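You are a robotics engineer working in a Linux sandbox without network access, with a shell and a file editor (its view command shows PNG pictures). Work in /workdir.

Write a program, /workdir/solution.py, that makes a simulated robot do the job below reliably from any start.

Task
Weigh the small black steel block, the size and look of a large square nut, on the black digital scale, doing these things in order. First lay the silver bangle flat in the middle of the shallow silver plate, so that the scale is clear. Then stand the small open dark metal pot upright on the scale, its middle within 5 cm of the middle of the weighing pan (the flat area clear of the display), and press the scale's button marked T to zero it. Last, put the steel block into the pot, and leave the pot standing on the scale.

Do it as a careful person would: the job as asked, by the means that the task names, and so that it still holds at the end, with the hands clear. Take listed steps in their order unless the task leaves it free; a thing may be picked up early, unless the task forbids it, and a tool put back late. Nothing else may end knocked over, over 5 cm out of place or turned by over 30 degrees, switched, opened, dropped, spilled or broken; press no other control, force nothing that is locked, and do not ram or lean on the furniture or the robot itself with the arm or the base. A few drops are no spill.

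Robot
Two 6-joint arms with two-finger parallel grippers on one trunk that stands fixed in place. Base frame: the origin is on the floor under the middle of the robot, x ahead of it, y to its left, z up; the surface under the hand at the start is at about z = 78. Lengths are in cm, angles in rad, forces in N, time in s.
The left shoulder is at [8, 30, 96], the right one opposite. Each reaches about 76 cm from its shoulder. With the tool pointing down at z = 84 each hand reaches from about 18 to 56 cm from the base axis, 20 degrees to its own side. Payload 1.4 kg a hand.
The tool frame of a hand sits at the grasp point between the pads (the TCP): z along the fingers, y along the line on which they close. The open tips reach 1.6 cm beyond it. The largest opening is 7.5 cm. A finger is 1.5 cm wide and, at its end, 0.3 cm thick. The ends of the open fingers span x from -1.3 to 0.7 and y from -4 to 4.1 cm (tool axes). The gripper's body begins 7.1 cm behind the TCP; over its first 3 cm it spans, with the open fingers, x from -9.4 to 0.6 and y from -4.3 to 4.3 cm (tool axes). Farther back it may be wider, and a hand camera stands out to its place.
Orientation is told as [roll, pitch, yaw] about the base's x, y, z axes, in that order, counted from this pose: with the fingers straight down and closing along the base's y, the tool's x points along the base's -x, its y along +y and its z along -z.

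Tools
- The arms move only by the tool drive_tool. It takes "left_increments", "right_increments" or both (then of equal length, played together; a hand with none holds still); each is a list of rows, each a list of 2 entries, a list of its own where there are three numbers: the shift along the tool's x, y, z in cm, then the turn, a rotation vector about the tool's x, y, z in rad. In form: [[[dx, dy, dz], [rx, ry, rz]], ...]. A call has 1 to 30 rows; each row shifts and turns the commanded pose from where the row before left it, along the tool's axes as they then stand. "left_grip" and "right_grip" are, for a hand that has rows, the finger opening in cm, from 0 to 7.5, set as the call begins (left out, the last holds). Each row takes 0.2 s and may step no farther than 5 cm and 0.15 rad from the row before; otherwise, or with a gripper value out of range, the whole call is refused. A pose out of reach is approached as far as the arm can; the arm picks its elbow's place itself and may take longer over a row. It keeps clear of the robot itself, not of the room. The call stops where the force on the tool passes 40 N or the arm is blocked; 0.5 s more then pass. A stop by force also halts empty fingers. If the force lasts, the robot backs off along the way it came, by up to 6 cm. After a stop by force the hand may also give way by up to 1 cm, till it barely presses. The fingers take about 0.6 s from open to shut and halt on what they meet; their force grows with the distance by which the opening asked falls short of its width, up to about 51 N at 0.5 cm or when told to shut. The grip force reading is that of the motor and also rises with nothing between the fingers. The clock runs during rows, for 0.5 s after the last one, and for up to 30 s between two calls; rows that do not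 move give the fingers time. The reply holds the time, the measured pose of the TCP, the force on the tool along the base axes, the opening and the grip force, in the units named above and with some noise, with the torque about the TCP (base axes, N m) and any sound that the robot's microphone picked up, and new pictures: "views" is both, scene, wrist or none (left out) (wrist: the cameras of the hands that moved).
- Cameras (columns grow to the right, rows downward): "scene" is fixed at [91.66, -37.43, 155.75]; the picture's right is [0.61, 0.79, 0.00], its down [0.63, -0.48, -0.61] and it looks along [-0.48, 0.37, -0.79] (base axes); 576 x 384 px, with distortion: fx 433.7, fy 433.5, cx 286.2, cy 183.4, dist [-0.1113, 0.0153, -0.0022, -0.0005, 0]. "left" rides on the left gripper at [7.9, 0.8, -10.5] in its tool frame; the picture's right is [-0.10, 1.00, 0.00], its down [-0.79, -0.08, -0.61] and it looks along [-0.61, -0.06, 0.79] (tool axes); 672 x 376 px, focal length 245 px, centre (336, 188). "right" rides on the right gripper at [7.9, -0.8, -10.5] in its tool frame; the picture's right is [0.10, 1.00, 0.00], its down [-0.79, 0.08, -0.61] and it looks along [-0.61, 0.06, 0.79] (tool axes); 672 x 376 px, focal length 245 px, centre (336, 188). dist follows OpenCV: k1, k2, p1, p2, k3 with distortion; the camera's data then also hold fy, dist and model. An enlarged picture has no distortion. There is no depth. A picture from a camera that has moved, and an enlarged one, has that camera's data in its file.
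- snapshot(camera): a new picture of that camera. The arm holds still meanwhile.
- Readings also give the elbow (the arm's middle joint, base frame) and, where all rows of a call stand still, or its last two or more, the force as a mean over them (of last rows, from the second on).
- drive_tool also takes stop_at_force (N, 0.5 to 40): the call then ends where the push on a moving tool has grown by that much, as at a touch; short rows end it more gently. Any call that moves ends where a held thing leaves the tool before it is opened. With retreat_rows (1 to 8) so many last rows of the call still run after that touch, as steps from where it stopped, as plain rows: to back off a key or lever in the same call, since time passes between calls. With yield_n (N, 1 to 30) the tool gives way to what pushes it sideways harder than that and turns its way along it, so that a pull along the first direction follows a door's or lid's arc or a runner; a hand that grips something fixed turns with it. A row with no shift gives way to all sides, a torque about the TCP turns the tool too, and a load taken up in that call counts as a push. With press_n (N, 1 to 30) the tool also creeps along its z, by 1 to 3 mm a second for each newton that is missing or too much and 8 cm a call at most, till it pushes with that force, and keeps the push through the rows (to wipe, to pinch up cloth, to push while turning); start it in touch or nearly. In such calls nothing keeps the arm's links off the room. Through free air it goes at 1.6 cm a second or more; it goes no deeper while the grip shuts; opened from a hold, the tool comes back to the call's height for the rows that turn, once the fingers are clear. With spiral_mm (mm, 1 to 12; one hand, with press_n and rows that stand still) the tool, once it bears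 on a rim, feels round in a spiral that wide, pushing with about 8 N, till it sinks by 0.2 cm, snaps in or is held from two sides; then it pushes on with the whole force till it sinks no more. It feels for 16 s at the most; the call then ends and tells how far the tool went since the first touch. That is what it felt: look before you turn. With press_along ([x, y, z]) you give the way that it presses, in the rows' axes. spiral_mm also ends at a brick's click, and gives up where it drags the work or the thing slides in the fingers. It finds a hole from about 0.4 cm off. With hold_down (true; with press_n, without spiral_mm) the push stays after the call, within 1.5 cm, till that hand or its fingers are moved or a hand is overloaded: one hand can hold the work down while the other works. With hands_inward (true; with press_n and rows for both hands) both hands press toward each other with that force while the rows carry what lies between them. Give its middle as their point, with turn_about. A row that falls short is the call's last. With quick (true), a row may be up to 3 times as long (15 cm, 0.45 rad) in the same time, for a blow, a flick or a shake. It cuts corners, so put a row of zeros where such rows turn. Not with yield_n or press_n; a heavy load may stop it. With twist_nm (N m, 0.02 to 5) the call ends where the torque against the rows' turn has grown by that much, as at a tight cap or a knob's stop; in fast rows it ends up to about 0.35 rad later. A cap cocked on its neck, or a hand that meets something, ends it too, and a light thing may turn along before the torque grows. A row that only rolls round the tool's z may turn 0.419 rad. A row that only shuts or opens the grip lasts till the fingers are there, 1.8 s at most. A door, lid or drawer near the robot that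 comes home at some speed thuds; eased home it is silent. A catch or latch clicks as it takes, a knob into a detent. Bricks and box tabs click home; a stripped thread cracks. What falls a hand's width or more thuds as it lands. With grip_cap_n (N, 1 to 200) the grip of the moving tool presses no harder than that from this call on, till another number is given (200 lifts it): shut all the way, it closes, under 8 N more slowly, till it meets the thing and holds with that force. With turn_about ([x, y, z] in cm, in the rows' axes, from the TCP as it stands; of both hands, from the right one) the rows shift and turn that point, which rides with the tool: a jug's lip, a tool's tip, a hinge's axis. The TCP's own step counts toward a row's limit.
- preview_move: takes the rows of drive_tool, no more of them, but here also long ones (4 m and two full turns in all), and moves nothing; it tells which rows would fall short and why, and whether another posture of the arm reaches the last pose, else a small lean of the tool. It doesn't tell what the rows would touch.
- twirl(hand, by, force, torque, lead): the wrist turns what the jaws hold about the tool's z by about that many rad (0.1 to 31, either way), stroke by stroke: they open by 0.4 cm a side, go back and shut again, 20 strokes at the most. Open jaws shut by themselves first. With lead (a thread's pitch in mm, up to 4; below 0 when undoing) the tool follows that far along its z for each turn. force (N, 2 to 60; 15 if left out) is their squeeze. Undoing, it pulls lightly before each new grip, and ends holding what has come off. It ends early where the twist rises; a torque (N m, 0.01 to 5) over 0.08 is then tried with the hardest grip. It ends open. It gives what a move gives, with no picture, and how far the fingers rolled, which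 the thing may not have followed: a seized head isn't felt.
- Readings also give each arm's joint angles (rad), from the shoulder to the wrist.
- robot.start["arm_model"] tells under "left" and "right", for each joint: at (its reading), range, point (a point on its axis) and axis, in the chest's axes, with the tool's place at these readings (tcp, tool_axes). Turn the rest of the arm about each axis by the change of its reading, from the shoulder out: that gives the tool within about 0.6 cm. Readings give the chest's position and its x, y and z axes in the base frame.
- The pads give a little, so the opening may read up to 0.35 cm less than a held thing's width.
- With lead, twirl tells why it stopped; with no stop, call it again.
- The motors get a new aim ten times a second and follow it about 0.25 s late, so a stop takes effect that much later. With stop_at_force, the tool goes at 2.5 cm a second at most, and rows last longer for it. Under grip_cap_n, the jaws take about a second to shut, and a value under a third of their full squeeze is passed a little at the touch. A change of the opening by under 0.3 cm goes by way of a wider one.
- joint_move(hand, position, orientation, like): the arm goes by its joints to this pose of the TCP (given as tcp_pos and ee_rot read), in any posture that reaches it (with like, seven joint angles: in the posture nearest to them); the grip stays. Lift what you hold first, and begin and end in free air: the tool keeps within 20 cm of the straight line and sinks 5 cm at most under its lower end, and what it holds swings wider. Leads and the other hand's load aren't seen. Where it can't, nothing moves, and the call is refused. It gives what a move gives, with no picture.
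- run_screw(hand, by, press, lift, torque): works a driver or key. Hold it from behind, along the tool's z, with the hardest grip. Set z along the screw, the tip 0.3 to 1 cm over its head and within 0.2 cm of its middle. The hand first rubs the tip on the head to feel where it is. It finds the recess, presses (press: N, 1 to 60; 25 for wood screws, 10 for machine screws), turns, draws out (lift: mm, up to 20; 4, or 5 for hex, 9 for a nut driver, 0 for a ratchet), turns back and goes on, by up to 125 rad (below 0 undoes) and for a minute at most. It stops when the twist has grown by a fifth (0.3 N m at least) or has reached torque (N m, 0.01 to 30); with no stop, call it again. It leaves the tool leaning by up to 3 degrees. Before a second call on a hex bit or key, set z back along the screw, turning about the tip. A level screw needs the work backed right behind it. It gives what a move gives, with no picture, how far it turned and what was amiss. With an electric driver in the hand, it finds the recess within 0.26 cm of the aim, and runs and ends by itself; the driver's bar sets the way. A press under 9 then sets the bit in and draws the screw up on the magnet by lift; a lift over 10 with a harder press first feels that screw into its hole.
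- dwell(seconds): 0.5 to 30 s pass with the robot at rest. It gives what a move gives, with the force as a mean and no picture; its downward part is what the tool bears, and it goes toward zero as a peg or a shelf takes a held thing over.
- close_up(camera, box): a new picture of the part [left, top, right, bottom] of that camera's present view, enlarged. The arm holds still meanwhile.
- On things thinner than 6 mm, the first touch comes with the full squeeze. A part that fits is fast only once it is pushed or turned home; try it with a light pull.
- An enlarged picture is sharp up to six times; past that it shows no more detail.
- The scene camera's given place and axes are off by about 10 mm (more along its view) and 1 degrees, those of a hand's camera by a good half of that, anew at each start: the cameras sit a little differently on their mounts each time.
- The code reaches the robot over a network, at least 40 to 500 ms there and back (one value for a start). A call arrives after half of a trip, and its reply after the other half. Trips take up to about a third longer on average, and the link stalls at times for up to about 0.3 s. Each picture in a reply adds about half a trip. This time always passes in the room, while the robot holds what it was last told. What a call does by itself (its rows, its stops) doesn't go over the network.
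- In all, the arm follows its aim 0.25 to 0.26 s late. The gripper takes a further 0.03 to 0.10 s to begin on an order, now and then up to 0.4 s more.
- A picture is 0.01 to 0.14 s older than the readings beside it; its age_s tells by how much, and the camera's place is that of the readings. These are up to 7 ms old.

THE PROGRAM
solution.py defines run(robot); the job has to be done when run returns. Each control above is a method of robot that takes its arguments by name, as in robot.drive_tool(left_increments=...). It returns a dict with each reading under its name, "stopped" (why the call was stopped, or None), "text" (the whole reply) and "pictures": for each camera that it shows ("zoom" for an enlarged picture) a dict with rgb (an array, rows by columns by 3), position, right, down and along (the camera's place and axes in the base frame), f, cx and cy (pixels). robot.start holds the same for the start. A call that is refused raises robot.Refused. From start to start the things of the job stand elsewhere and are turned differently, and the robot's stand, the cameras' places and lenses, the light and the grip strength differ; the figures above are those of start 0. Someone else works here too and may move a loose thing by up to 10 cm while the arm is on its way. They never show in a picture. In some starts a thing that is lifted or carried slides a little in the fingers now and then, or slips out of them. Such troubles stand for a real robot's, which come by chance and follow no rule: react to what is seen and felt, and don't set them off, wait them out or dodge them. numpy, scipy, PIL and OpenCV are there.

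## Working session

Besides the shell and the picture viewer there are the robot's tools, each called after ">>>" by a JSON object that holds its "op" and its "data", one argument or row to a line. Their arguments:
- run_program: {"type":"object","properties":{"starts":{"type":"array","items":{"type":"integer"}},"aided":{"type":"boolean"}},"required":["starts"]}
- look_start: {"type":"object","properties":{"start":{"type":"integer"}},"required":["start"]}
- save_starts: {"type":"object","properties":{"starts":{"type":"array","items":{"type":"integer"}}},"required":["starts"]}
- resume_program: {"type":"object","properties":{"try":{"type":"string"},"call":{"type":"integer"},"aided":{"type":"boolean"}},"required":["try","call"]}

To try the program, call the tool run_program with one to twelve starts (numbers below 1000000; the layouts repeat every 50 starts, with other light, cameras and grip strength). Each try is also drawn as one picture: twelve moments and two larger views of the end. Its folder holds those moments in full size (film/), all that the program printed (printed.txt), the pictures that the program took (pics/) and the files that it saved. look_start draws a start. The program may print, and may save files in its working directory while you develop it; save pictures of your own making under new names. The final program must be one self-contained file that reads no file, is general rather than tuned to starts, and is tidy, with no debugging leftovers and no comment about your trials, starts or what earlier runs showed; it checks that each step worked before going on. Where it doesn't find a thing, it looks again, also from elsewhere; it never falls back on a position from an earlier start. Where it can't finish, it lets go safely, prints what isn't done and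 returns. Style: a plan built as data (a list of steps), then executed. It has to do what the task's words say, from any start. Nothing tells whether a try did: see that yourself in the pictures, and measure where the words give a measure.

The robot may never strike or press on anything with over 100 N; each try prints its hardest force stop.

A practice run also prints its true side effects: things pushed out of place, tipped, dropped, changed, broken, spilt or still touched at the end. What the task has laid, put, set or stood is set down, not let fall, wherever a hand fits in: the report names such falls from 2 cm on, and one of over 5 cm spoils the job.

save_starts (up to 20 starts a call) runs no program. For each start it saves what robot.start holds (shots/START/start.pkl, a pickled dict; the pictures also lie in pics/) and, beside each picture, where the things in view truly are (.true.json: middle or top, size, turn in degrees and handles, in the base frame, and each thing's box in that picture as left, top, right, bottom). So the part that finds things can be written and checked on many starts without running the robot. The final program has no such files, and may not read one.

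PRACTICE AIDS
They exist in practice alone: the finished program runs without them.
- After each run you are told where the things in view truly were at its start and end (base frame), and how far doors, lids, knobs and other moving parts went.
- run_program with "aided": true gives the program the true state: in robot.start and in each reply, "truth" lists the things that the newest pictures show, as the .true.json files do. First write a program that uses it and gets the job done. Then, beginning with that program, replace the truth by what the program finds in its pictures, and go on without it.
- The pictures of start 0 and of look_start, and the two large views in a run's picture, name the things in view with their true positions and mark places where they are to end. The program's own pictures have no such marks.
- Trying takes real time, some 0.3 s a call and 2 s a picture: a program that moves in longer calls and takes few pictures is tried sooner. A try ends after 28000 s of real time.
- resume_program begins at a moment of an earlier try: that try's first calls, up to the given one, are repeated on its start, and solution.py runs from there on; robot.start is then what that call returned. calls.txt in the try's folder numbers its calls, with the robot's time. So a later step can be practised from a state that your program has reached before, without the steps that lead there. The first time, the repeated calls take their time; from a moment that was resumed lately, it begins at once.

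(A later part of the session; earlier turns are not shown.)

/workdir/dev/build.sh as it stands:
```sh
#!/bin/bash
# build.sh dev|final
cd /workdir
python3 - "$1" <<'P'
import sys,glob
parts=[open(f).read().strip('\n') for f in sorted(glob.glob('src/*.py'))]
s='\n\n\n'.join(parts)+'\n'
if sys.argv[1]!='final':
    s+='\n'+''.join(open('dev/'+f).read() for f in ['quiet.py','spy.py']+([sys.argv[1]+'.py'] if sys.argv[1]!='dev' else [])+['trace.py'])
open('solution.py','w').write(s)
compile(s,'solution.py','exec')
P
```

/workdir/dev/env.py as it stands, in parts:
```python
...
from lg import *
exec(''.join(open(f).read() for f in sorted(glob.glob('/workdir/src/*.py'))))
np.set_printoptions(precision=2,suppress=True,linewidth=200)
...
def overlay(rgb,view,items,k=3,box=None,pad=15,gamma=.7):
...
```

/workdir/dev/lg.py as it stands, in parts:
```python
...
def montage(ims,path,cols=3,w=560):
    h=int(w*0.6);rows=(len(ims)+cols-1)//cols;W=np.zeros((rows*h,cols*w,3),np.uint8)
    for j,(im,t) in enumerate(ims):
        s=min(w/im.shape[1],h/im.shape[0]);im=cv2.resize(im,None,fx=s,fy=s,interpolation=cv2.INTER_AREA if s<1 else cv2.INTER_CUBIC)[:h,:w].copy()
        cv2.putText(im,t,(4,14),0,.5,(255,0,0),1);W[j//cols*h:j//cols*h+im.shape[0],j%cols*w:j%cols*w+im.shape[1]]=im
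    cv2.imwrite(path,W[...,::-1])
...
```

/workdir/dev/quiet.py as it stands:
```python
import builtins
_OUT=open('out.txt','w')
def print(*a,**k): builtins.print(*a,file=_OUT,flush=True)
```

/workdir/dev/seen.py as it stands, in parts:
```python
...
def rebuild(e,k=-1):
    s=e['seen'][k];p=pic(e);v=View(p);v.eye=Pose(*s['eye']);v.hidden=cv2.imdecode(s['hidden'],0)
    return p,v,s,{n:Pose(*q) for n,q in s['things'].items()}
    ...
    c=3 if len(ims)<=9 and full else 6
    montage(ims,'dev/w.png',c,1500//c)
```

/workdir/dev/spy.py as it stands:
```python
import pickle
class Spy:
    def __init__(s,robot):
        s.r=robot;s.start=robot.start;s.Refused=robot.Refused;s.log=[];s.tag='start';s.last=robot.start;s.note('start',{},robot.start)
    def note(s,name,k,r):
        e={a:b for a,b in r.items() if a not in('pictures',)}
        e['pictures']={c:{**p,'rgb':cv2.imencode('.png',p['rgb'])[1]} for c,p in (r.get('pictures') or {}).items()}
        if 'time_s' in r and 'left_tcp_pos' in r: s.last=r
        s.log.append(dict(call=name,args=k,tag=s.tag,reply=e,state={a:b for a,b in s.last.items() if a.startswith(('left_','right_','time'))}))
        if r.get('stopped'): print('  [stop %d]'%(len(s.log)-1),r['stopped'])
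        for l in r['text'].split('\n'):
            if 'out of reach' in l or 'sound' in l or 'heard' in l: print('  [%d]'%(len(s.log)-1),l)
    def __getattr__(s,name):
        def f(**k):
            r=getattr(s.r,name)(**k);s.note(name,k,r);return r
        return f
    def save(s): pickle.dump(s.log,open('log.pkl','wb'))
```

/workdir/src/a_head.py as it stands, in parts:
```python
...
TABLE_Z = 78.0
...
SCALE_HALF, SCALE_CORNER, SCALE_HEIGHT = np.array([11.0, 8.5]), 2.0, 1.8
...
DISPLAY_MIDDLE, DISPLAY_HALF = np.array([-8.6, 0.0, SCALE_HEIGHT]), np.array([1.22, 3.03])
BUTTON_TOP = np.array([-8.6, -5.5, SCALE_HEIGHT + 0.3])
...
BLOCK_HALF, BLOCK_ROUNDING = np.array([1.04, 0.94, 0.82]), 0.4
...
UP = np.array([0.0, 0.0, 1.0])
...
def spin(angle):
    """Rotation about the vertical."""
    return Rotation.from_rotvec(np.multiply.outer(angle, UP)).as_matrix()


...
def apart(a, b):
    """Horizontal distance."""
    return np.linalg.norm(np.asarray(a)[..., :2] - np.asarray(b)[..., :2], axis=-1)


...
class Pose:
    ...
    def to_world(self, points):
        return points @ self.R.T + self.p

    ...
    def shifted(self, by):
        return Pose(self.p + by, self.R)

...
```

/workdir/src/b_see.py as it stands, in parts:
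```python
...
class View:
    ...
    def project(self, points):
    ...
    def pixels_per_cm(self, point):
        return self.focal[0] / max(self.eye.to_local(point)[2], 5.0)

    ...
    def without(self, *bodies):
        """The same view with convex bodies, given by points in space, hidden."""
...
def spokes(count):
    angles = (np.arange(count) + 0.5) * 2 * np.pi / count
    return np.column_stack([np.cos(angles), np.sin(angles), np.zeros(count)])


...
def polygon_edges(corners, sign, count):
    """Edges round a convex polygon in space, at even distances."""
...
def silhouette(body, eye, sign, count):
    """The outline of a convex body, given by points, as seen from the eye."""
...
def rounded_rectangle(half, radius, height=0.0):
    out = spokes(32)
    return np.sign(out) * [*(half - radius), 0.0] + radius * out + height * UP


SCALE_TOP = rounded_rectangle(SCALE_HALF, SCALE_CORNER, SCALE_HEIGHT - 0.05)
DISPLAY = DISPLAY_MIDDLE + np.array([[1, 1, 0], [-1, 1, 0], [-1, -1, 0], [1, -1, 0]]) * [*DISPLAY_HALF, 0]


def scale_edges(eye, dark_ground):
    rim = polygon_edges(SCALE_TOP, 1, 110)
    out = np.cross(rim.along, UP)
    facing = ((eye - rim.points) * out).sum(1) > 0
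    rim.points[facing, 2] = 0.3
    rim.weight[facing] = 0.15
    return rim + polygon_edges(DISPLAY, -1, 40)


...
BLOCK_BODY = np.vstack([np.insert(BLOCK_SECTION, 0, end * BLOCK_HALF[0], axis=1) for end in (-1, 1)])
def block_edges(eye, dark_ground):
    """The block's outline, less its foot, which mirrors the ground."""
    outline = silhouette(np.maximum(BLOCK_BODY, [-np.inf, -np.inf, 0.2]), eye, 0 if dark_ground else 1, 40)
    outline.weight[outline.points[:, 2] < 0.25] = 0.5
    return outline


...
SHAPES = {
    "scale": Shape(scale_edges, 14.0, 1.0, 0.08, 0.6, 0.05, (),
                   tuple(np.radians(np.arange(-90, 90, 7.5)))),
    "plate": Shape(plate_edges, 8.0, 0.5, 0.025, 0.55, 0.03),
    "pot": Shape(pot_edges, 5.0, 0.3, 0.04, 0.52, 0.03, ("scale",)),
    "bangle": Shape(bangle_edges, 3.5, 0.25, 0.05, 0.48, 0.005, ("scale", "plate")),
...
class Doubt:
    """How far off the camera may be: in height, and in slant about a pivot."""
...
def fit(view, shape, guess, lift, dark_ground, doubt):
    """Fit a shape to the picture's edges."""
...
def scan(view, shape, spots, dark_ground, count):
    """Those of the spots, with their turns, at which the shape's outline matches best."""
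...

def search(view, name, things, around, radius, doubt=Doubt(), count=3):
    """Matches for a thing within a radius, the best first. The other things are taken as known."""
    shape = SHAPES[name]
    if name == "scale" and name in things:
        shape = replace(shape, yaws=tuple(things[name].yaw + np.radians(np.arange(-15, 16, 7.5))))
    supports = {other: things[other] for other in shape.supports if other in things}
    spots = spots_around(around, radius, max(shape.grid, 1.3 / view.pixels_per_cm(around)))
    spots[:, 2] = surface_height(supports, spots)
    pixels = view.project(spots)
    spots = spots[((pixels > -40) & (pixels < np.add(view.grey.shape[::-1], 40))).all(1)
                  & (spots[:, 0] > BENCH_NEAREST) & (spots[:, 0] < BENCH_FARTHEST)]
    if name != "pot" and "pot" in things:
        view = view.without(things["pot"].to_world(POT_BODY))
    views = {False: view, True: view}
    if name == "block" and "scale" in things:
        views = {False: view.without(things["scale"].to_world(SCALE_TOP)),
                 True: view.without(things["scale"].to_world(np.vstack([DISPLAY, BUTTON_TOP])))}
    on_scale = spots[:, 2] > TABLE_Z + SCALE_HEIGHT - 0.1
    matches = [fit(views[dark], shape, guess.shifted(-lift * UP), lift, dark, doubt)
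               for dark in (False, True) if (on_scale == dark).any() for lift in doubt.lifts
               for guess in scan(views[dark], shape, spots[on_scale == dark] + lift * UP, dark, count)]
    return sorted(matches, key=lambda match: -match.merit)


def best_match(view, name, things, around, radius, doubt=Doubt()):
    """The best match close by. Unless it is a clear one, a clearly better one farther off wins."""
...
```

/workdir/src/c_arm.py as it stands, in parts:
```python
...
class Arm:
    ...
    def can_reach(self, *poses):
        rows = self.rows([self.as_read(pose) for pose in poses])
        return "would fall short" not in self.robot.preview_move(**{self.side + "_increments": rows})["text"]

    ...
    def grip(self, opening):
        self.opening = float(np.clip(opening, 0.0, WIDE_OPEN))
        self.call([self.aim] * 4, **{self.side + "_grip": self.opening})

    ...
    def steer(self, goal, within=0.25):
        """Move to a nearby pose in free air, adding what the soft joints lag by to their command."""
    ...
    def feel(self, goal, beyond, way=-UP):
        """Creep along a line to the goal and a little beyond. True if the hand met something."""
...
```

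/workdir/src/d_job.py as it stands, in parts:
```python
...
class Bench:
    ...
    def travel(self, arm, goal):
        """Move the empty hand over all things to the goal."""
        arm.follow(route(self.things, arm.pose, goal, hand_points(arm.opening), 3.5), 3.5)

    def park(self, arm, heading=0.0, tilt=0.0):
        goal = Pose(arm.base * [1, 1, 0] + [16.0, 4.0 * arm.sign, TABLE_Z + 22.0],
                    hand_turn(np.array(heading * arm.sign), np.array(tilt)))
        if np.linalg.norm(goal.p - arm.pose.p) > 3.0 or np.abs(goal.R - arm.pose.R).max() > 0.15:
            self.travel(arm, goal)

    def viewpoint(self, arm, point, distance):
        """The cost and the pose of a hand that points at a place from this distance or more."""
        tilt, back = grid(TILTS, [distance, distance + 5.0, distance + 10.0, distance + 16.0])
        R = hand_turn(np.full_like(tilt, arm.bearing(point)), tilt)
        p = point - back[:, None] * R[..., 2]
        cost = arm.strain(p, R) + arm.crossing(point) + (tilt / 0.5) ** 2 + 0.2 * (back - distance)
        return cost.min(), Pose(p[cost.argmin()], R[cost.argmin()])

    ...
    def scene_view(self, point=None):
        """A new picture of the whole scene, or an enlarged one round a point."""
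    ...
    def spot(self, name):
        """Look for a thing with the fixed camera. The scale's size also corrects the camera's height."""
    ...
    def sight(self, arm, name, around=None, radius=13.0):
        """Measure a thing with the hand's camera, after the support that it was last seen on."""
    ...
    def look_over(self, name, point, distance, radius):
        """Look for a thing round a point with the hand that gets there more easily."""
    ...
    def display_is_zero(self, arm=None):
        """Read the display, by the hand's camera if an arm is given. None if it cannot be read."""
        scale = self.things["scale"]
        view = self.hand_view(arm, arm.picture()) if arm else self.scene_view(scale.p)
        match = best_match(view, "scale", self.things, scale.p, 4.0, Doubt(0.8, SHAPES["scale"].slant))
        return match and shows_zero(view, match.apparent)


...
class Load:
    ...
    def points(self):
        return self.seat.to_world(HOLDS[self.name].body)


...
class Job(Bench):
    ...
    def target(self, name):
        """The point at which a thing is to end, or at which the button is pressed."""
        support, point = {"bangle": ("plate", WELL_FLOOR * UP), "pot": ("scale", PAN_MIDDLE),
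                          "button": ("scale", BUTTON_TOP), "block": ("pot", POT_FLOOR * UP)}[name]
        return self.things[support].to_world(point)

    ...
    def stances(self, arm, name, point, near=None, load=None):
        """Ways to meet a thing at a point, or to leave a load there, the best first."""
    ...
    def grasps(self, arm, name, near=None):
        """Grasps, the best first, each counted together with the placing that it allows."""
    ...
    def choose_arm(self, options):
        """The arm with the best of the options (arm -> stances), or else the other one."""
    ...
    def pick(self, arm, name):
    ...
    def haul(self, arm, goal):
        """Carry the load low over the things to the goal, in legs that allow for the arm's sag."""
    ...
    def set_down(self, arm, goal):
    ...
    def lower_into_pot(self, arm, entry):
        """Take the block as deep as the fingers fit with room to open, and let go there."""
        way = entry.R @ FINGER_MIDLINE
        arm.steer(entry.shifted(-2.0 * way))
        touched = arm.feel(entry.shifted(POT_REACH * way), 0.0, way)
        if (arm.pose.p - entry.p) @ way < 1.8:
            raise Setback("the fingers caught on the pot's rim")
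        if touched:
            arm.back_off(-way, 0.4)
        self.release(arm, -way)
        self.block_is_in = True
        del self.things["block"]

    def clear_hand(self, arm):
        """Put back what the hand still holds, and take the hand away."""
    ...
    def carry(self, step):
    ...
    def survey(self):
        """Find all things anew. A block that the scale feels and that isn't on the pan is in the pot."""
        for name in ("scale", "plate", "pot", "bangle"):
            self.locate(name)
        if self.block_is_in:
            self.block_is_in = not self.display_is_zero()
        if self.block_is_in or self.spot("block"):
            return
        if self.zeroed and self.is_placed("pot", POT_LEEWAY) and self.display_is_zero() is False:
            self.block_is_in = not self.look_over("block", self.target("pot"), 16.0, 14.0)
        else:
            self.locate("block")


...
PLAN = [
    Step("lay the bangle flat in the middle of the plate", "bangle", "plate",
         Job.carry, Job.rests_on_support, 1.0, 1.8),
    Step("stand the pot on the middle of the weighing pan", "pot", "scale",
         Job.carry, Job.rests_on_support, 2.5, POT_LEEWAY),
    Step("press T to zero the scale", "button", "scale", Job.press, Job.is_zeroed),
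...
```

```bash
cd /workdir && cat > dev/exp4.py <<'P'
# ---- dev: pictures of the block on the pan
import random as _random
def run(robot):
    job=Job(robot);g=_random.Random(int(job.scene.grey.sum()))
    def tidy():
        for a in job.arms: job.clear_hand(a)
    tidy();job.survey();job.carry(PLAN[0]);tidy();job.survey();job.carry(PLAN[1]);tidy();job.survey()
    arm=job.choose_arm(lambda a:job.grasps(a,'block'));job.pick(arm,'block')
    for k in range(3):
        while True:
            q=np.array([g.uniform(-9.5,9.5),g.uniform(-7,7),SCALE_HEIGHT]);P=job.things['scale'].to_world(q)
            if apart(P,job.things['pot'].p)>6.2 and apart(q,BUTTON_TOP)>4.5:
                st=job.stances(arm,'block',P,load=arm.load)[0]
                if st.cost<4 and arm.can_reach(st.pose): break
        job.haul(arm,st.pose.shifted(2.6*UP));job.sight(arm,'scale');P=job.things['scale'].to_world(q)
        goal=job.stances(arm,'block',P,st.pose,load=arm.load)[0].pose
        load=arm.load;job.set_down(arm,goal);known=Pose(job.things['block'].p.copy(),spin((goal@load.seat).yaw))
        print('PLACED',q)
        def keep(): job.things['block']=known
        job.park(arm);job.spot('scale');job.spot('pot');keep()
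        best_match(job.scene_view(known.p),'block',job.things,known.p,4.0);search(job.scene_view(),'block',job.things,known.p,10.0)
        arm.grip(4.4)
        for pose in (job.viewpoint(arm,known.p,16.0)[1],goal.shifted(1.8*UP-5.5*goal.R[:,2]),goal.shifted(2.3*UP)):
            job.travel(arm,pose);job.sight(arm,'block');keep()
        if k==2: break
        arm.steer(goal.shifted(2.0*UP));arm.feel(goal,0.0);arm.grip(0.0)
        if arm.width<1.3: break
        arm.load=load
    tidy()
P
dev/build.sh exp4
```

```text
(no output)
```

>>> {"op": "run_program", "data": {
  "starts": [63,64,65,66,67,68],
  "aided": true
}}

```text
start 63: the program ran to its end; ended at 448 s after 287 calls; force stops 0; side effects: none; picture: runs/013_start63/film.png
truly, at the start (base frame, cm): silver bangle middle [35.1, -5.0, 80.1], turned -90.0 degrees; silver plate top [38.7, 28.6, 78.5], turned 104.0 degrees; punch pot middle [38.7, -28.4, 80.7], turned 94.0 degrees; scale pan top [35.1, -5.0, 79.8], turned -90.0 degrees; scale tare button middle [24.7, -10.5, 79.9], slid to -0.0 (shut 0.0, open 0.2); steel die block middle [26.8, 8.6, 78.8], turned -100.0 degrees; scale middle [33.3, -5.0, 78.9], turned -90.0 degrees; silver offering plate middle [38.7, 28.6, 78.8], turned 104.0 degrees; middle left upper drawer middle [42.7, -17.5, 63.7], slid to 0.0 (shut 0.0, open 34.0)
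truly, at the end (base frame, cm): silver bangle middle [38.9, 28.7, 78.8], turned -44.0 degrees; silver plate top [38.7, 28.7, 78.5], turned 104.0 degrees; punch pot middle [35.2, -4.7, 82.5], turned 132.0 degrees; scale pan top [35.1, -5.0, 79.8], turned -90.0 degrees; scale tare button middle [24.7, -10.5, 79.9], slid to -0.0 (shut 0.0, open 0.2); steel die block middle [28.6, 0.8, 80.6], turned -140.0 degrees; silver offering plate middle [38.7, 28.7, 78.8], turned 104.0 degrees; scale middle [33.3, -5.0, 78.9], turned -90.0 degrees; far left upper drawer middle [42.7, 39.5, 63.7], slid to 0.0 (shut 0.0, open 34.0)
truly, parts that move: scale tare button slides from 0 (shut) to 2 (open) mm: -0 at the start, -0 to -0 on the way, -0 at the end; middle left upper drawer slides from 0 (shut) to 340 (open) mm: 0 at the start, 0 to 0 on the way, 0 at the end; far left upper drawer slides from 0 (shut) to 340 (open) mm: 0 at the start, 0 to 0 on the way, 0 at the end; middle left lower drawer slides from 0 (shut) to 340 (open) mm: 0 at the start, 0 to 0 on the way, 0 at the end; far left lower drawer slides from 0 (shut) to 340 (open) mm: 0 at the start, 0 to 0 on the way, 0 at the end

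start 64: the program ran to its end; ended at 481 s after 287 calls; force stops 0; side effects: none; picture: runs/013_start64/film.png
truly, at the start (base frame, cm): silver bangle middle [41.8, 0.0, 80.1], turned -90.0 degrees; silver plate top [44.5, 29.6, 78.5], turned -139.0 degrees; punch pot middle [42.6, -19.2, 80.7], turned 131.0 degrees; scale pan top [41.8, 0.0, 79.8], turned -90.0 degrees; scale tare button middle [31.4, -5.5, 79.9], slid to -0.0 (shut 0.0, open 0.2); steel die block middle [33.7, 12.1, 78.8], turned 65.0 degrees; scale middle [40.0, 0.0, 78.9], turned -90.0 degrees; silver offering plate middle [44.5, 29.6, 78.8], turned -139.0 degrees; middle left upper drawer middle [42.7, -12.5, 63.7], slid to 0.0 (shut 0.0, open 34.0)
truly, at the end (base frame, cm): silver bangle middle [44.8, 29.5, 78.8], turned -49.0 degrees; silver plate top [44.5, 29.3, 78.5], turned -138.0 degrees; punch pot middle [42.0, 0.3, 82.5], turned 155.0 degrees; scale pan top [41.8, 0.0, 79.8], turned -90.0 degrees; scale tare button middle [31.4, -5.5, 79.9], slid to -0.0 (shut 0.0, open 0.2); steel die block middle [46.1, 5.6, 80.6], turned 59.0 degrees; silver offering plate middle [44.5, 29.3, 78.8], turned -138.0 degrees; scale middle [40.0, 0.0, 78.9], turned -90.0 degrees
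truly, parts that move: scale tare button slides from 0 (shut) to 2 (open) mm: -0 at the start, -0 to -0 on the way, -0 at the end; middle left upper drawer slides from 0 (shut) to 340 (open) mm: 0 at the start, 0 to 0 on the way, 0 at the end; far left upper drawer slides from 0 (shut) to 340 (open) mm: 0 at the start, 0 to 0 on the way, 0 at the end; middle left lower drawer slides from 0 (shut) to 340 (open) mm: 0 at the start, 0 to 0 on the way, 0 at the end; far left lower drawer slides from 0 (shut) to 340 (open) mm: 0 at the start, 0 to 0 on the way, 0 at the end

start 65: the program ran to its end; ended at 421 s after 293 calls; force stops 0; side effects: none; picture: runs/013_start65/film.png
truly, at the start (base frame, cm): silver bangle middle [48.8, 0.5, 80.1], turned -90.0 degrees; silver plate top [55.5, 22.6, 78.5], turned 132.0 degrees; punch pot middle [67.8, -18.6, 80.7], turned -131.0 degrees; scale pan top [48.8, 0.5, 79.8], turned -90.0 degrees; scale tare button middle [38.4, -5.0, 79.9], slid to -0.0 (shut 0.0, open 0.2); steel die block middle [28.2, 11.2, 78.8], turned -15.0 degrees; scale middle [47.0, 0.5, 78.9], turned -90.0 degrees; silver offering plate middle [55.5, 22.6, 78.8], turned 132.0 degrees; middle left upper drawer middle [42.7, -7.5, 63.7], slid to 0.0 (shut 0.0, open 34.0)
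truly, at the end (base frame, cm): silver bangle middle [55.7, 22.6, 78.8], turned -66.0 degrees; silver plate top [55.5, 22.6, 78.5], turned 132.0 degrees; punch pot middle [49.4, 1.2, 82.5], turned -110.0 degrees; scale pan top [48.8, 0.5, 79.8], turned -90.0 degrees; scale tare button middle [38.4, -5.0, 79.9], slid to -0.0 (shut 0.0, open 0.2); steel die block middle [38.3, 2.8, 80.6], turned -41.0 degrees; silver offering plate middle [55.5, 22.6, 78.8], turned 132.0 degrees; far left upper drawer middle [42.7, 49.5, 63.7], slid to 0.0 (shut 0.0, open 34.0)
truly, parts that move: scale tare button slides from 0 (shut) to 2 (open) mm: -0 at the start, -0 to -0 on the way, -0 at the end; middle left upper drawer slides from 0 (shut) to 340 (open) mm: 0 at the start, 0 to 0 on the way, 0 at the end; far left upper drawer slides from 0 (shut) to 340 (open) mm: 0 at the start, 0 to 0 on the way, 0 at the end; middle left lower drawer slides from 0 (shut) to 340 (open) mm: 0 at the start, 0 to 0 on the way, 0 at the end; far left lower drawer slides from 0 (shut) to 340 (open) mm: 0 at the start, 0 to 0 on the way, 0 at the end

start 66: the program ran to its end; ended at 433 s after 250 calls; force stops 0; side effects: none; picture: runs/013_start66/film.png
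truly, at the start (base frame, cm): silver bangle middle [57.5, -5.0, 80.1], turned -90.0 degrees; silver plate top [49.6, 22.8, 78.5], turned 109.0 degrees; punch pot middle [61.8, -23.7, 80.7], turned -120.0 degrees; scale pan top [57.5, -5.0, 79.8], turned -90.0 degrees; scale tare button middle [47.1, -10.5, 79.9], slid to -0.0 (shut 0.0, open 0.2); steel die block middle [55.9, 7.1, 78.8], turned 97.0 degrees; silver offering plate middle [49.6, 22.8, 78.8], turned 109.0 degrees; scale middle [55.7, -5.0, 78.9], turned -90.0 degrees; middle left upper drawer middle [42.7, -17.5, 63.7], slid to 0.0 (shut 0.0, open 34.0)
truly, at the end (base frame, cm): silver bangle middle [50.2, 23.0, 78.8], turned -79.0 degrees; silver plate top [49.6, 22.9, 78.5], turned 109.0 degrees; punch pot middle [58.4, -4.3, 82.5], turned -95.0 degrees; scale pan top [57.5, -5.0, 79.8], turned -90.0 degrees; scale tare button middle [47.1, -10.5, 79.9], slid to -0.0 (shut 0.0, open 0.2); steel die block middle [64.2, -13.0, 80.6], turned 127.0 degrees; silver offering plate middle [49.6, 22.9, 78.8], turned 109.0 degrees; far left upper drawer middle [42.7, 39.5, 63.7], slid to 0.0 (shut 0.0, open 34.0); middle left upper drawer middle [42.7, -17.5, 63.7], slid to 0.0 (shut 0.0, open 34.0)
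truly, parts that move: scale tare button slides from 0 (shut) to 2 (open) mm: -0 at the start, -0 to -0 on the way, -0 at the end; middle left upper drawer slides from 0 (shut) to 340 (open) mm: 0 at the start, 0 to 0 on the way, 0 at the end; far left upper drawer slides from 0 (shut) to 340 (open) mm: 0 at the start, 0 to 0 on the way, 0 at the end; middle left lower drawer slides from 0 (shut) to 340 (open) mm: 0 at the start, 0 to 0 on the way, 0 at the end; far left lower drawer slides from 0 (shut) to 340 (open) mm: 0 at the start, 0 to 0 on the way, 0 at the end

start 67: the program ran to its end; ended at 527 s after 307 calls; force stops 0; side effects: none; picture: runs/013_start67/film.png
truly, at the start (base frame, cm): silver bangle middle [48.8, -8.7, 80.1], turned -90.0 degrees; silver plate top [66.6, 10.9, 78.5], turned 105.0 degrees; punch pot middle [55.3, -37.6, 80.7], turned 124.0 degrees; scale pan top [48.8, -8.7, 79.8], turned -90.0 degrees; scale tare button middle [38.4, -14.2, 79.9], slid to -0.0 (shut 0.0, open 0.2); steel die block middle [39.7, 7.2, 78.8], turned 1.0 degrees; scale middle [47.0, -8.7, 78.9], turned -90.0 degrees; middle left upper drawer middle [42.7, -17.5, 63.7], slid to 0.0 (shut 0.0, open 34.0)
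truly, at the end (base frame, cm): silver bangle middle [67.5, 10.6, 78.8], turned -82.0 degrees; silver plate top [66.5, 10.8, 78.5], turned 105.0 degrees; punch pot middle [49.0, -8.5, 82.5], turned 159.0 degrees; scale pan top [48.8, -8.7, 79.8], turned -90.0 degrees; scale tare button middle [38.4, -14.2, 79.9], slid to -0.0 (shut 0.0, open 0.2); steel die block middle [43.7, -4.5, 80.6], turned 37.0 degrees; scale middle [47.0, -8.7, 78.9], turned -90.0 degrees; far left upper drawer middle [42.7, 39.5, 63.7], slid to 0.0 (shut 0.0, open 34.0); middle left upper drawer middle [42.7, -17.5, 63.7], slid to 0.0 (shut 0.0, open 34.0)
truly, parts that move: scale tare button slides from 0 (shut) to 2 (open) mm: -0 at the start, -0 to -0 on the way, -0 at the end; middle left upper drawer slides from 0 (shut) to 340 (open) mm: 0 at the start, 0 to 0 on the way, 0 at the end; far left upper drawer slides from 0 (shut) to 340 (open) mm: 0 at the start, 0 to 0 on the way, 0 at the end; middle left lower drawer slides from 0 (shut) to 340 (open) mm: 0 at the start, 0 to 0 on the way, 0 at the end

start 68: the program ran to its end; ended at 463 s after 314 calls; force stops 0; side effects: none; picture: runs/013_start68/film.png
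truly, at the start (base frame, cm): silver bangle middle [43.2, 0.0, 80.1], turned -90.0 degrees; silver plate top [53.1, 33.4, 78.5], turned -111.0 degrees; punch pot middle [58.9, -5.9, 80.7], turned -60.0 degrees; scale pan top [43.2, 0.0, 79.8], turned -90.0 degrees; scale tare button middle [32.8, -5.5, 79.9], slid to -0.0 (shut 0.0, open 0.2); steel die block middle [41.0, 15.1, 78.8], turned -179.0 degrees; scale middle [41.4, 0.0, 78.9], turned -90.0 degrees; silver offering plate middle [53.1, 33.4, 78.8], turned -111.0 degrees; middle left upper drawer middle [47.7, -12.5, 63.7], slid to 0.0 (shut 0.0, open 34.0)
truly, at the end (base frame, cm): silver bangle middle [53.1, 33.4, 78.8], turned -40.0 degrees; silver plate top [53.2, 33.0, 78.5], turned -111.0 degrees; punch pot middle [43.9, 0.9, 82.5], turned -54.0 degrees; scale pan top [43.2, 0.0, 79.8], turned -90.0 degrees; scale tare button middle [32.8, -5.5, 79.9], slid to -0.0 (shut 0.0, open 0.2); steel die block middle [46.4, -7.2, 80.6], turned 132.0 degrees; silver offering plate middle [53.2, 33.0, 78.8], turned -111.0 degrees; scale middle [41.4, 0.0, 78.9], turned -90.0 degrees
truly, parts that move: scale tare button slides from 0 (shut) to 2 (open) mm: -0 at the start, -0 to -0 on the way, -0 at the end; middle left upper drawer slides from 0 (shut) to 340 (open) mm: 0 at the start, 0 to 0 on the way, 0 at the end; middle left lower drawer slides from 0 (shut) to 340 (open) mm: 0 at the start, 0 to 0 on the way, 0 at the end; far left upper drawer slides from 0 (shut) to 340 (open) mm: 0 at the start, 0 to 0 on the way, 0 at the end; far left lower drawer slides from 0 (shut) to 340 (open) mm: 0 at the start, 0 to 0 on the way, 0 at the end
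```

```bash
cd /workdir && cat > dev/t.py <<'P'
from t_log import *
S=[]
for d in sorted(glob.glob('runs/013_*')):
    L=load(d)
    for i,e in enumerate(L):
        ks=[k for k,s in enumerate(e.get('seen',[])) if s['name']=='block' and s['true']['block'][2]>79.5]
        if not ks or 'block' not in e['seen'][ks[0]]['things'] or e['seen'][ks[0]]['things']['block'][0][2]<79.5: continue
        p,v,s,things=rebuild(e,ks[0]);S.append((d[-2:]+':%d'%i,list(e['reply']['pictures'])[0],p['rgb'],v,s,things))
pickle.dump(S,open('dev/pan.pkl','wb'));print(len(S))
ims=[]
for tag,c,rgb,v,s,things in S:
    if c=='scene': continue
    u=v.project(things['block'].p+.8*UP);k=3.2*v.pixels_per_cm(things['block'].p)
    M=np.array([[75/k,0,75-u[0]*75/k],[0,75/k,75-u[1]*75/k]]);im=cv2.warpAffine((255*(rgb/255.)**.7).astype(np.uint8),M,(150,150),flags=cv2.INTER_CUBIC)
    cv2.putText(im,tag+' %.2f'%(s['best'][2] if s['best'] else 0),(2,10),0,.35,(255,0,0),1);ims.append(im)
ims+=[0*ims[0]]*(-len(ims)%12)
cv2.imwrite('dev/w.png',np.vstack([np.hstack(ims[k:k+12]) for k in range(0,len(ims),12)])[...,::-1])
P
python3 dev/t.py
```

```text
80
```

View /workdir/dev/w.png

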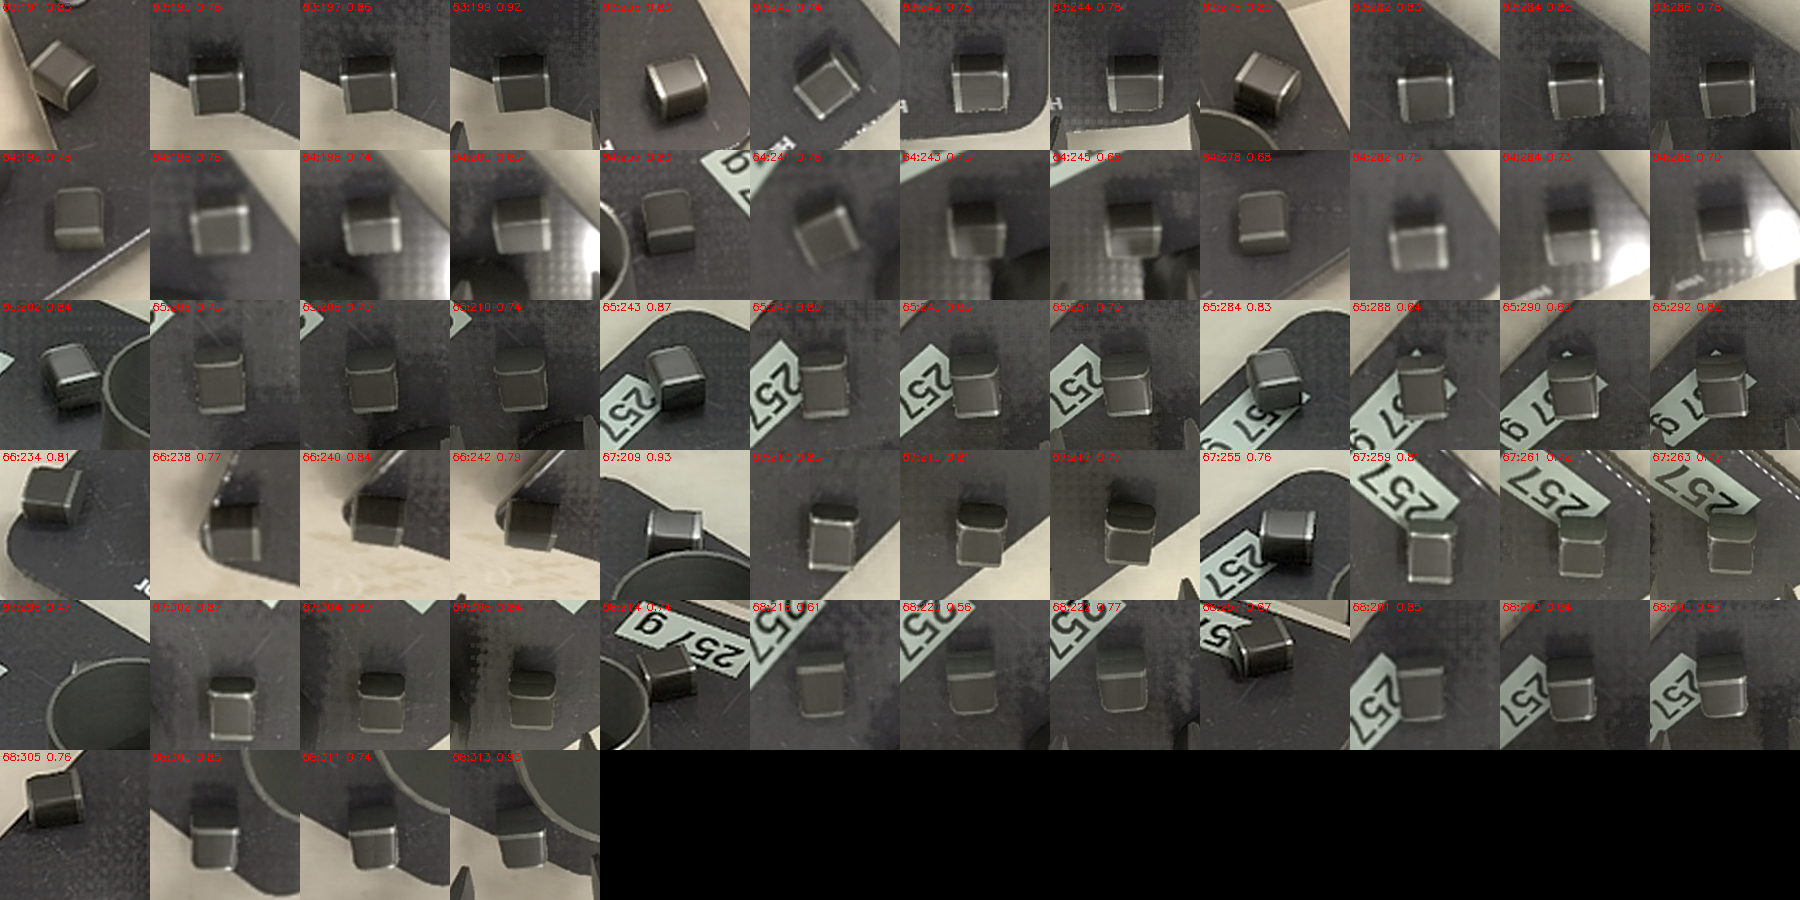

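```bash
cd /workdir && cat > dev/t.py <<'P'
from t_log import *
from multiprocessing import Pool
S=[x for x in pickle.load(open('dev/pan.pkl','rb')) if x[1]!='scene' and x[0]!='67:298']
old=SHAPES['block'].edges
def top(hx,hy,z,w):
    def f(eye,dark):
        if not dark: return old(eye,dark)
        e=polygon_edges(np.array([[hx,hy,z],[-hx,hy,z],[-hx,-hy,z],[hx,-hy,z]]),-1,32)
        if w:
            o=old(eye,True);o=o[o.points[:,2]<1.2];o.weight*=w;e=e+o
        return e
    return f
def one(a):
    cfg,k=a
    SHAPES['block'].edges=old if cfg is None else top(*cfg[:4])
    tag,c,rgb,v,s,things=S[k];P=things['block'];db=Doubt(*s['doubt'])
    M=search(v,'block',things,P.p,4,db)+search(v,'block',things,things['scale'].p+1.8*UP,14,db,6)
    M=[m for m in M if m.pose.p[2]>79]
    t=[m for m in M if apart(m.pose.p,P.p)<1.0];t=max(t,key=lambda m:m.merit) if t else None
    return (t.merit if t else 0,max([m.merit for m in M if apart(m.pose.p,P.p)>2]+[0]),apart(t.pose.p,P.p) if t else 0,abs((t.pose.yaw-P.yaw+np.pi/4)%(np.pi/2)-np.pi/4) if t else 0)
if __name__=='__main__':
  with Pool() as p:
    for cfg in [None,(1.04,.9,1.55,0),(1.04,.9,1.55,.4),(1.08,.94,1.5,.4)]:
        R=np.array(p.map(one,[(cfg,k) for k in range(len(S))]))
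        print(cfg,'true',np.sort(R[:,0])[:10],'med %.2f'%np.median(R[:,0]),'false',np.sort(R[:,1])[::-1][:8],'med %.2f'%np.median(R[:,1]),'wins',(R[:,0]>R[:,1]).sum(),len(R),'err %.2f yaw %.2f'%(np.median(R[:,2]),np.percentile(R[:,3],90)),[S[k][0] for k in np.argsort(-R[:,1])[:4]],flush=True)
P
nproc; time python3 dev/t.py
```

```text
2
None true [0.   0.   0.   0.   0.   0.   0.51 0.53 0.59 0.6 ] med 0.76 false [0.93 0.77 0.76 0.76 0.74 0.73 0.73 0.73] med 0.62 wins 50 63 err 0.47 yaw 0.17 ['67:209', '63:197', '63:278', '67:255']
(1.04, 0.9, 1.55, 0) true [0.   0.   0.   0.   0.   0.   0.   0.   0.41 0.45] med 0.74 false [0.73 0.7  0.68 0.67 0.66 0.64 0.63 0.62] med 0.50 wins 51 63 err 0.41 yaw 0.13 ['65:288', '63:195', '66:242', '65:206']
(1.04, 0.9, 1.55, 0.4) true [0.   0.   0.   0.   0.   0.   0.   0.   0.   0.46] med 0.73 false [0.65 0.62 0.62 0.62 0.61 0.61 0.59 0.59] med 0.47 wins 50 63 err 0.41 yaw 0.12 ['64:241', '65:288', '65:206', '65:247']
(1.08, 0.94, 1.5, 0.4) true [0.   0.   0.   0.   0.   0.   0.   0.   0.32 0.44] med 0.76 false [0.65 0.64 0.63 0.63 0.62 0.6  0.6  0.6 ] med 0.49 wins 51 63 err 0.43 yaw 0.10 ['65:247', '65:206', '64:245', '64:241']
real	2m11.026s
user	4m0.700s
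sys	0m15.033s
```

```bash
cd /workdir && python3 - <<'P'
def sub(f,a,b):
    s=open('/workdir/src/'+f).read();assert s.count(a)==1,(f,a,s.count(a));open('/workdir/src/'+f,'w').write(s.replace(a,b))
sub('b_see.py','''    """The block's outline, less its foot, which mirrors the ground."""
    outline = silhouette(np.maximum(BLOCK_BODY, [-np.inf, -np.inf, 0.2]), eye, 0 if dark_ground else 1, 40)
    outline.weight[outline.points[:, 2] < 0.25] = 0.5
    return outline
''','''    """The block's outline, less its foot, which mirrors the ground. On dark ground its top is bright."""
    outline = silhouette(np.maximum(BLOCK_BODY, [-np.inf, -np.inf, 0.2]), eye, 0 if dark_ground else 1, 40)
    outline.weight[outline.points[:, 2] < 0.25] = 0.5
    if dark_ground:
        outline.weight *= 0.4
        return polygon_edges(rounded_rectangle(BLOCK_HALF[:2] + 0.02, 0.1, 1.5), -1, 32) + outline[outline.points[:, 2] < 1.2]
    return outline
''')
P
cat > dev/t.py <<'P'
from t_log import *
from multiprocessing import Pool
S=[x for x in pickle.load(open('dev/pan.pkl','rb')) if x[1]!='scene' and x[0]!='67:298']
def one(k):
    tag,c,rgb,v,s,things=S[k];P=things['block'];db=Doubt(*s['doubt'])
    M=search(v,'block',things,P.p,4,db)
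    m=M[0]
    return m.merit,apart(m.pose.p,P.p),m.pose.p[2],overlay(rgb,v,[('block',m.apparent,m.pose.p[2]>79),('block',P,False)][:1],pad=30)
if __name__=='__main__':
  with Pool() as p: R=p.map(one,range(len(S)))
  bad=[(r[3],S[k][0]+' %.2f d%.1f z%.0f'%r[:3]) for k,r in enumerate(R) if r[0]<.6 or r[1]>1 or r[2]<79]
  print(len(bad),np.sort([r[0] for r in R]));montage(bad[:18],'dev/w.png',6,250)
P
time python3 dev/t.py
```

```text
18 [0.37 0.38 0.53 0.54 0.57 0.58 0.6  0.61 0.62 0.64 0.64 0.65 0.65 0.65 0.66 0.67 0.69 0.69 0.69 0.7  0.71 0.71 0.72 0.73 0.73 0.74 0.75 0.76 0.77 0.78 0.78 0.79 0.79 0.79 0.79 0.79 0.79 0.8  0.8
 0.81 0.81 0.82 0.82 0.83 0.83 0.83 0.83 0.83 0.84 0.84 0.85 0.85 0.85 0.86 0.86 0.86 0.87 0.87 0.87 0.87 0.87 0.92 0.93]
real	0m5.822s
user	0m9.560s
sys	0m1.213s
```

View /workdir/dev/w.png

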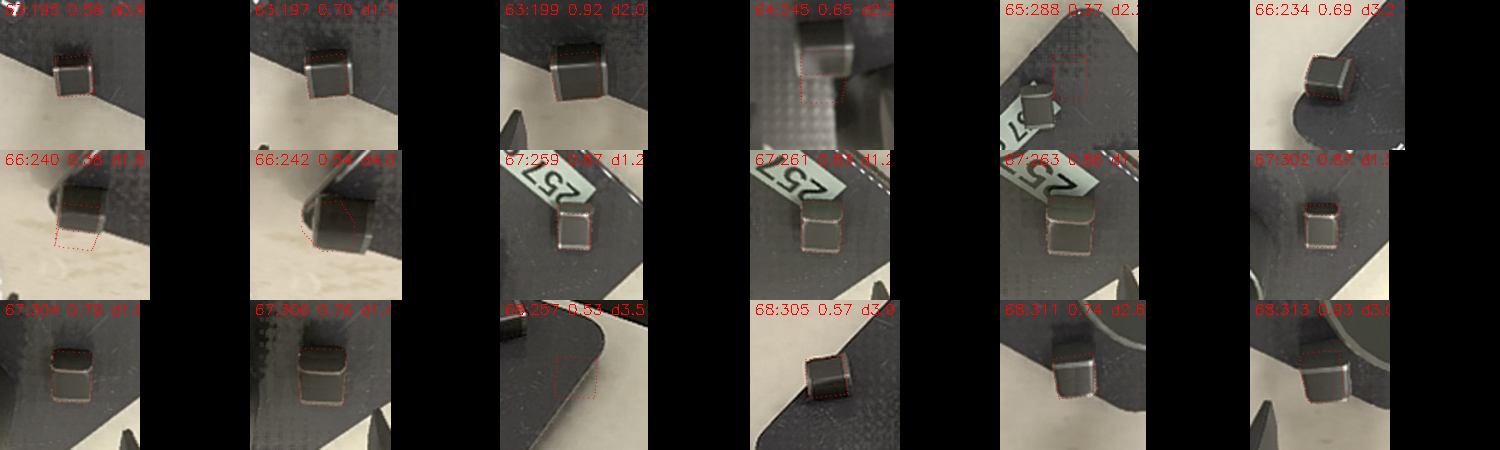

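```bash
cd /workdir && python3 - <<'P'
def sub(f,a,b):
    s=open('/workdir/src/'+f).read();assert s.count(a)==1,(f,a,s.count(a));open('/workdir/src/'+f,'w').write(s.replace(a,b))
s=open('src/b_see.py').read()
a=s.index('    views = {False: view, True: view}');b=s.index('    return sorted(matches, key')
s=s[:a]+'''    grounds = (False, True)
    if name == "block" and "scale" in things:
        grounds = (name in things and on_scale(things[name].p),)
        view = view.without(things["scale"].to_world(SCALE_FRONT if grounds[0] else SCALE_TOP))
    matches = [fit(view, shape, guess.shifted(-lift * UP), lift, dark, doubt)
               for dark in grounds if (on_scale(spots) == dark).any() for lift in doubt.lifts
               for guess in scan(view, shape, spots[on_scale(spots) == dark] + lift * UP, dark, count)]
'''+s[b:]
s=s.replace('''def search(view, name, things, around, radius, doubt=Doubt(), count=3):
    """Matches for a thing within a radius, the best first. The other things are taken as known."""
''','''def on_scale(feet):
    return feet[..., 2] > TABLE_Z + SCALE_HEIGHT - 0.1


def search(view, name, things, around, radius, doubt=Doubt(), count=3):
    """Matches for a thing within a radius, the best first. The other things are taken as known.

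    The block is sought on the scale only if it is thought to be there, and then nowhere else.
    """
''')
s=s.replace('''

def scale_edges(''','''SCALE_FRONT = np.vstack([DISPLAY, BUTTON_TOP + spokes(8)])


def scale_edges(''',1).replace("* [*DISPLAY_HALF, 0]\nSCALE_FRONT","* [*DISPLAY_HALF, 0]\nSCALE_FRONT")
open('src/b_see.py','w').write(s)
sub('d_job.py','''            self.block_is_in = not self.look_over("block", self.target("pot"), 16.0, 14.0)
''','''            self.things["block"] = Pose(self.target("pot"))
            self.block_is_in = not self.look_over("block", self.target("pot"), 16.0, 14.0)
''')
sub('d_job.py','''        self.block_is_in = True
        del self.things["block"]
''','''        self.block_is_in = True
''')
sub('d_job.py','''            self.block_is_in = not self.display_is_zero()
''','''            self.things.pop("block", None)
            self.block_is_in = not self.display_is_zero()
''')
P
grep -n -B2 -A2 "^SCALE_FRONT" src/b_see.py; dev/build.sh exp3
```

```text
125-SCALE_TOP = rounded_rectangle(SCALE_HALF, SCALE_CORNER, SCALE_HEIGHT - 0.05)
126-DISPLAY = DISPLAY_MIDDLE + np.array([[1, 1, 0], [-1, 1, 0], [-1, -1, 0], [1, -1, 0]]) * [*DISPLAY_HALF, 0]
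127:SCALE_FRONT = np.vstack([DISPLAY, BUTTON_TOP + spokes(8)])
128-
129-
```

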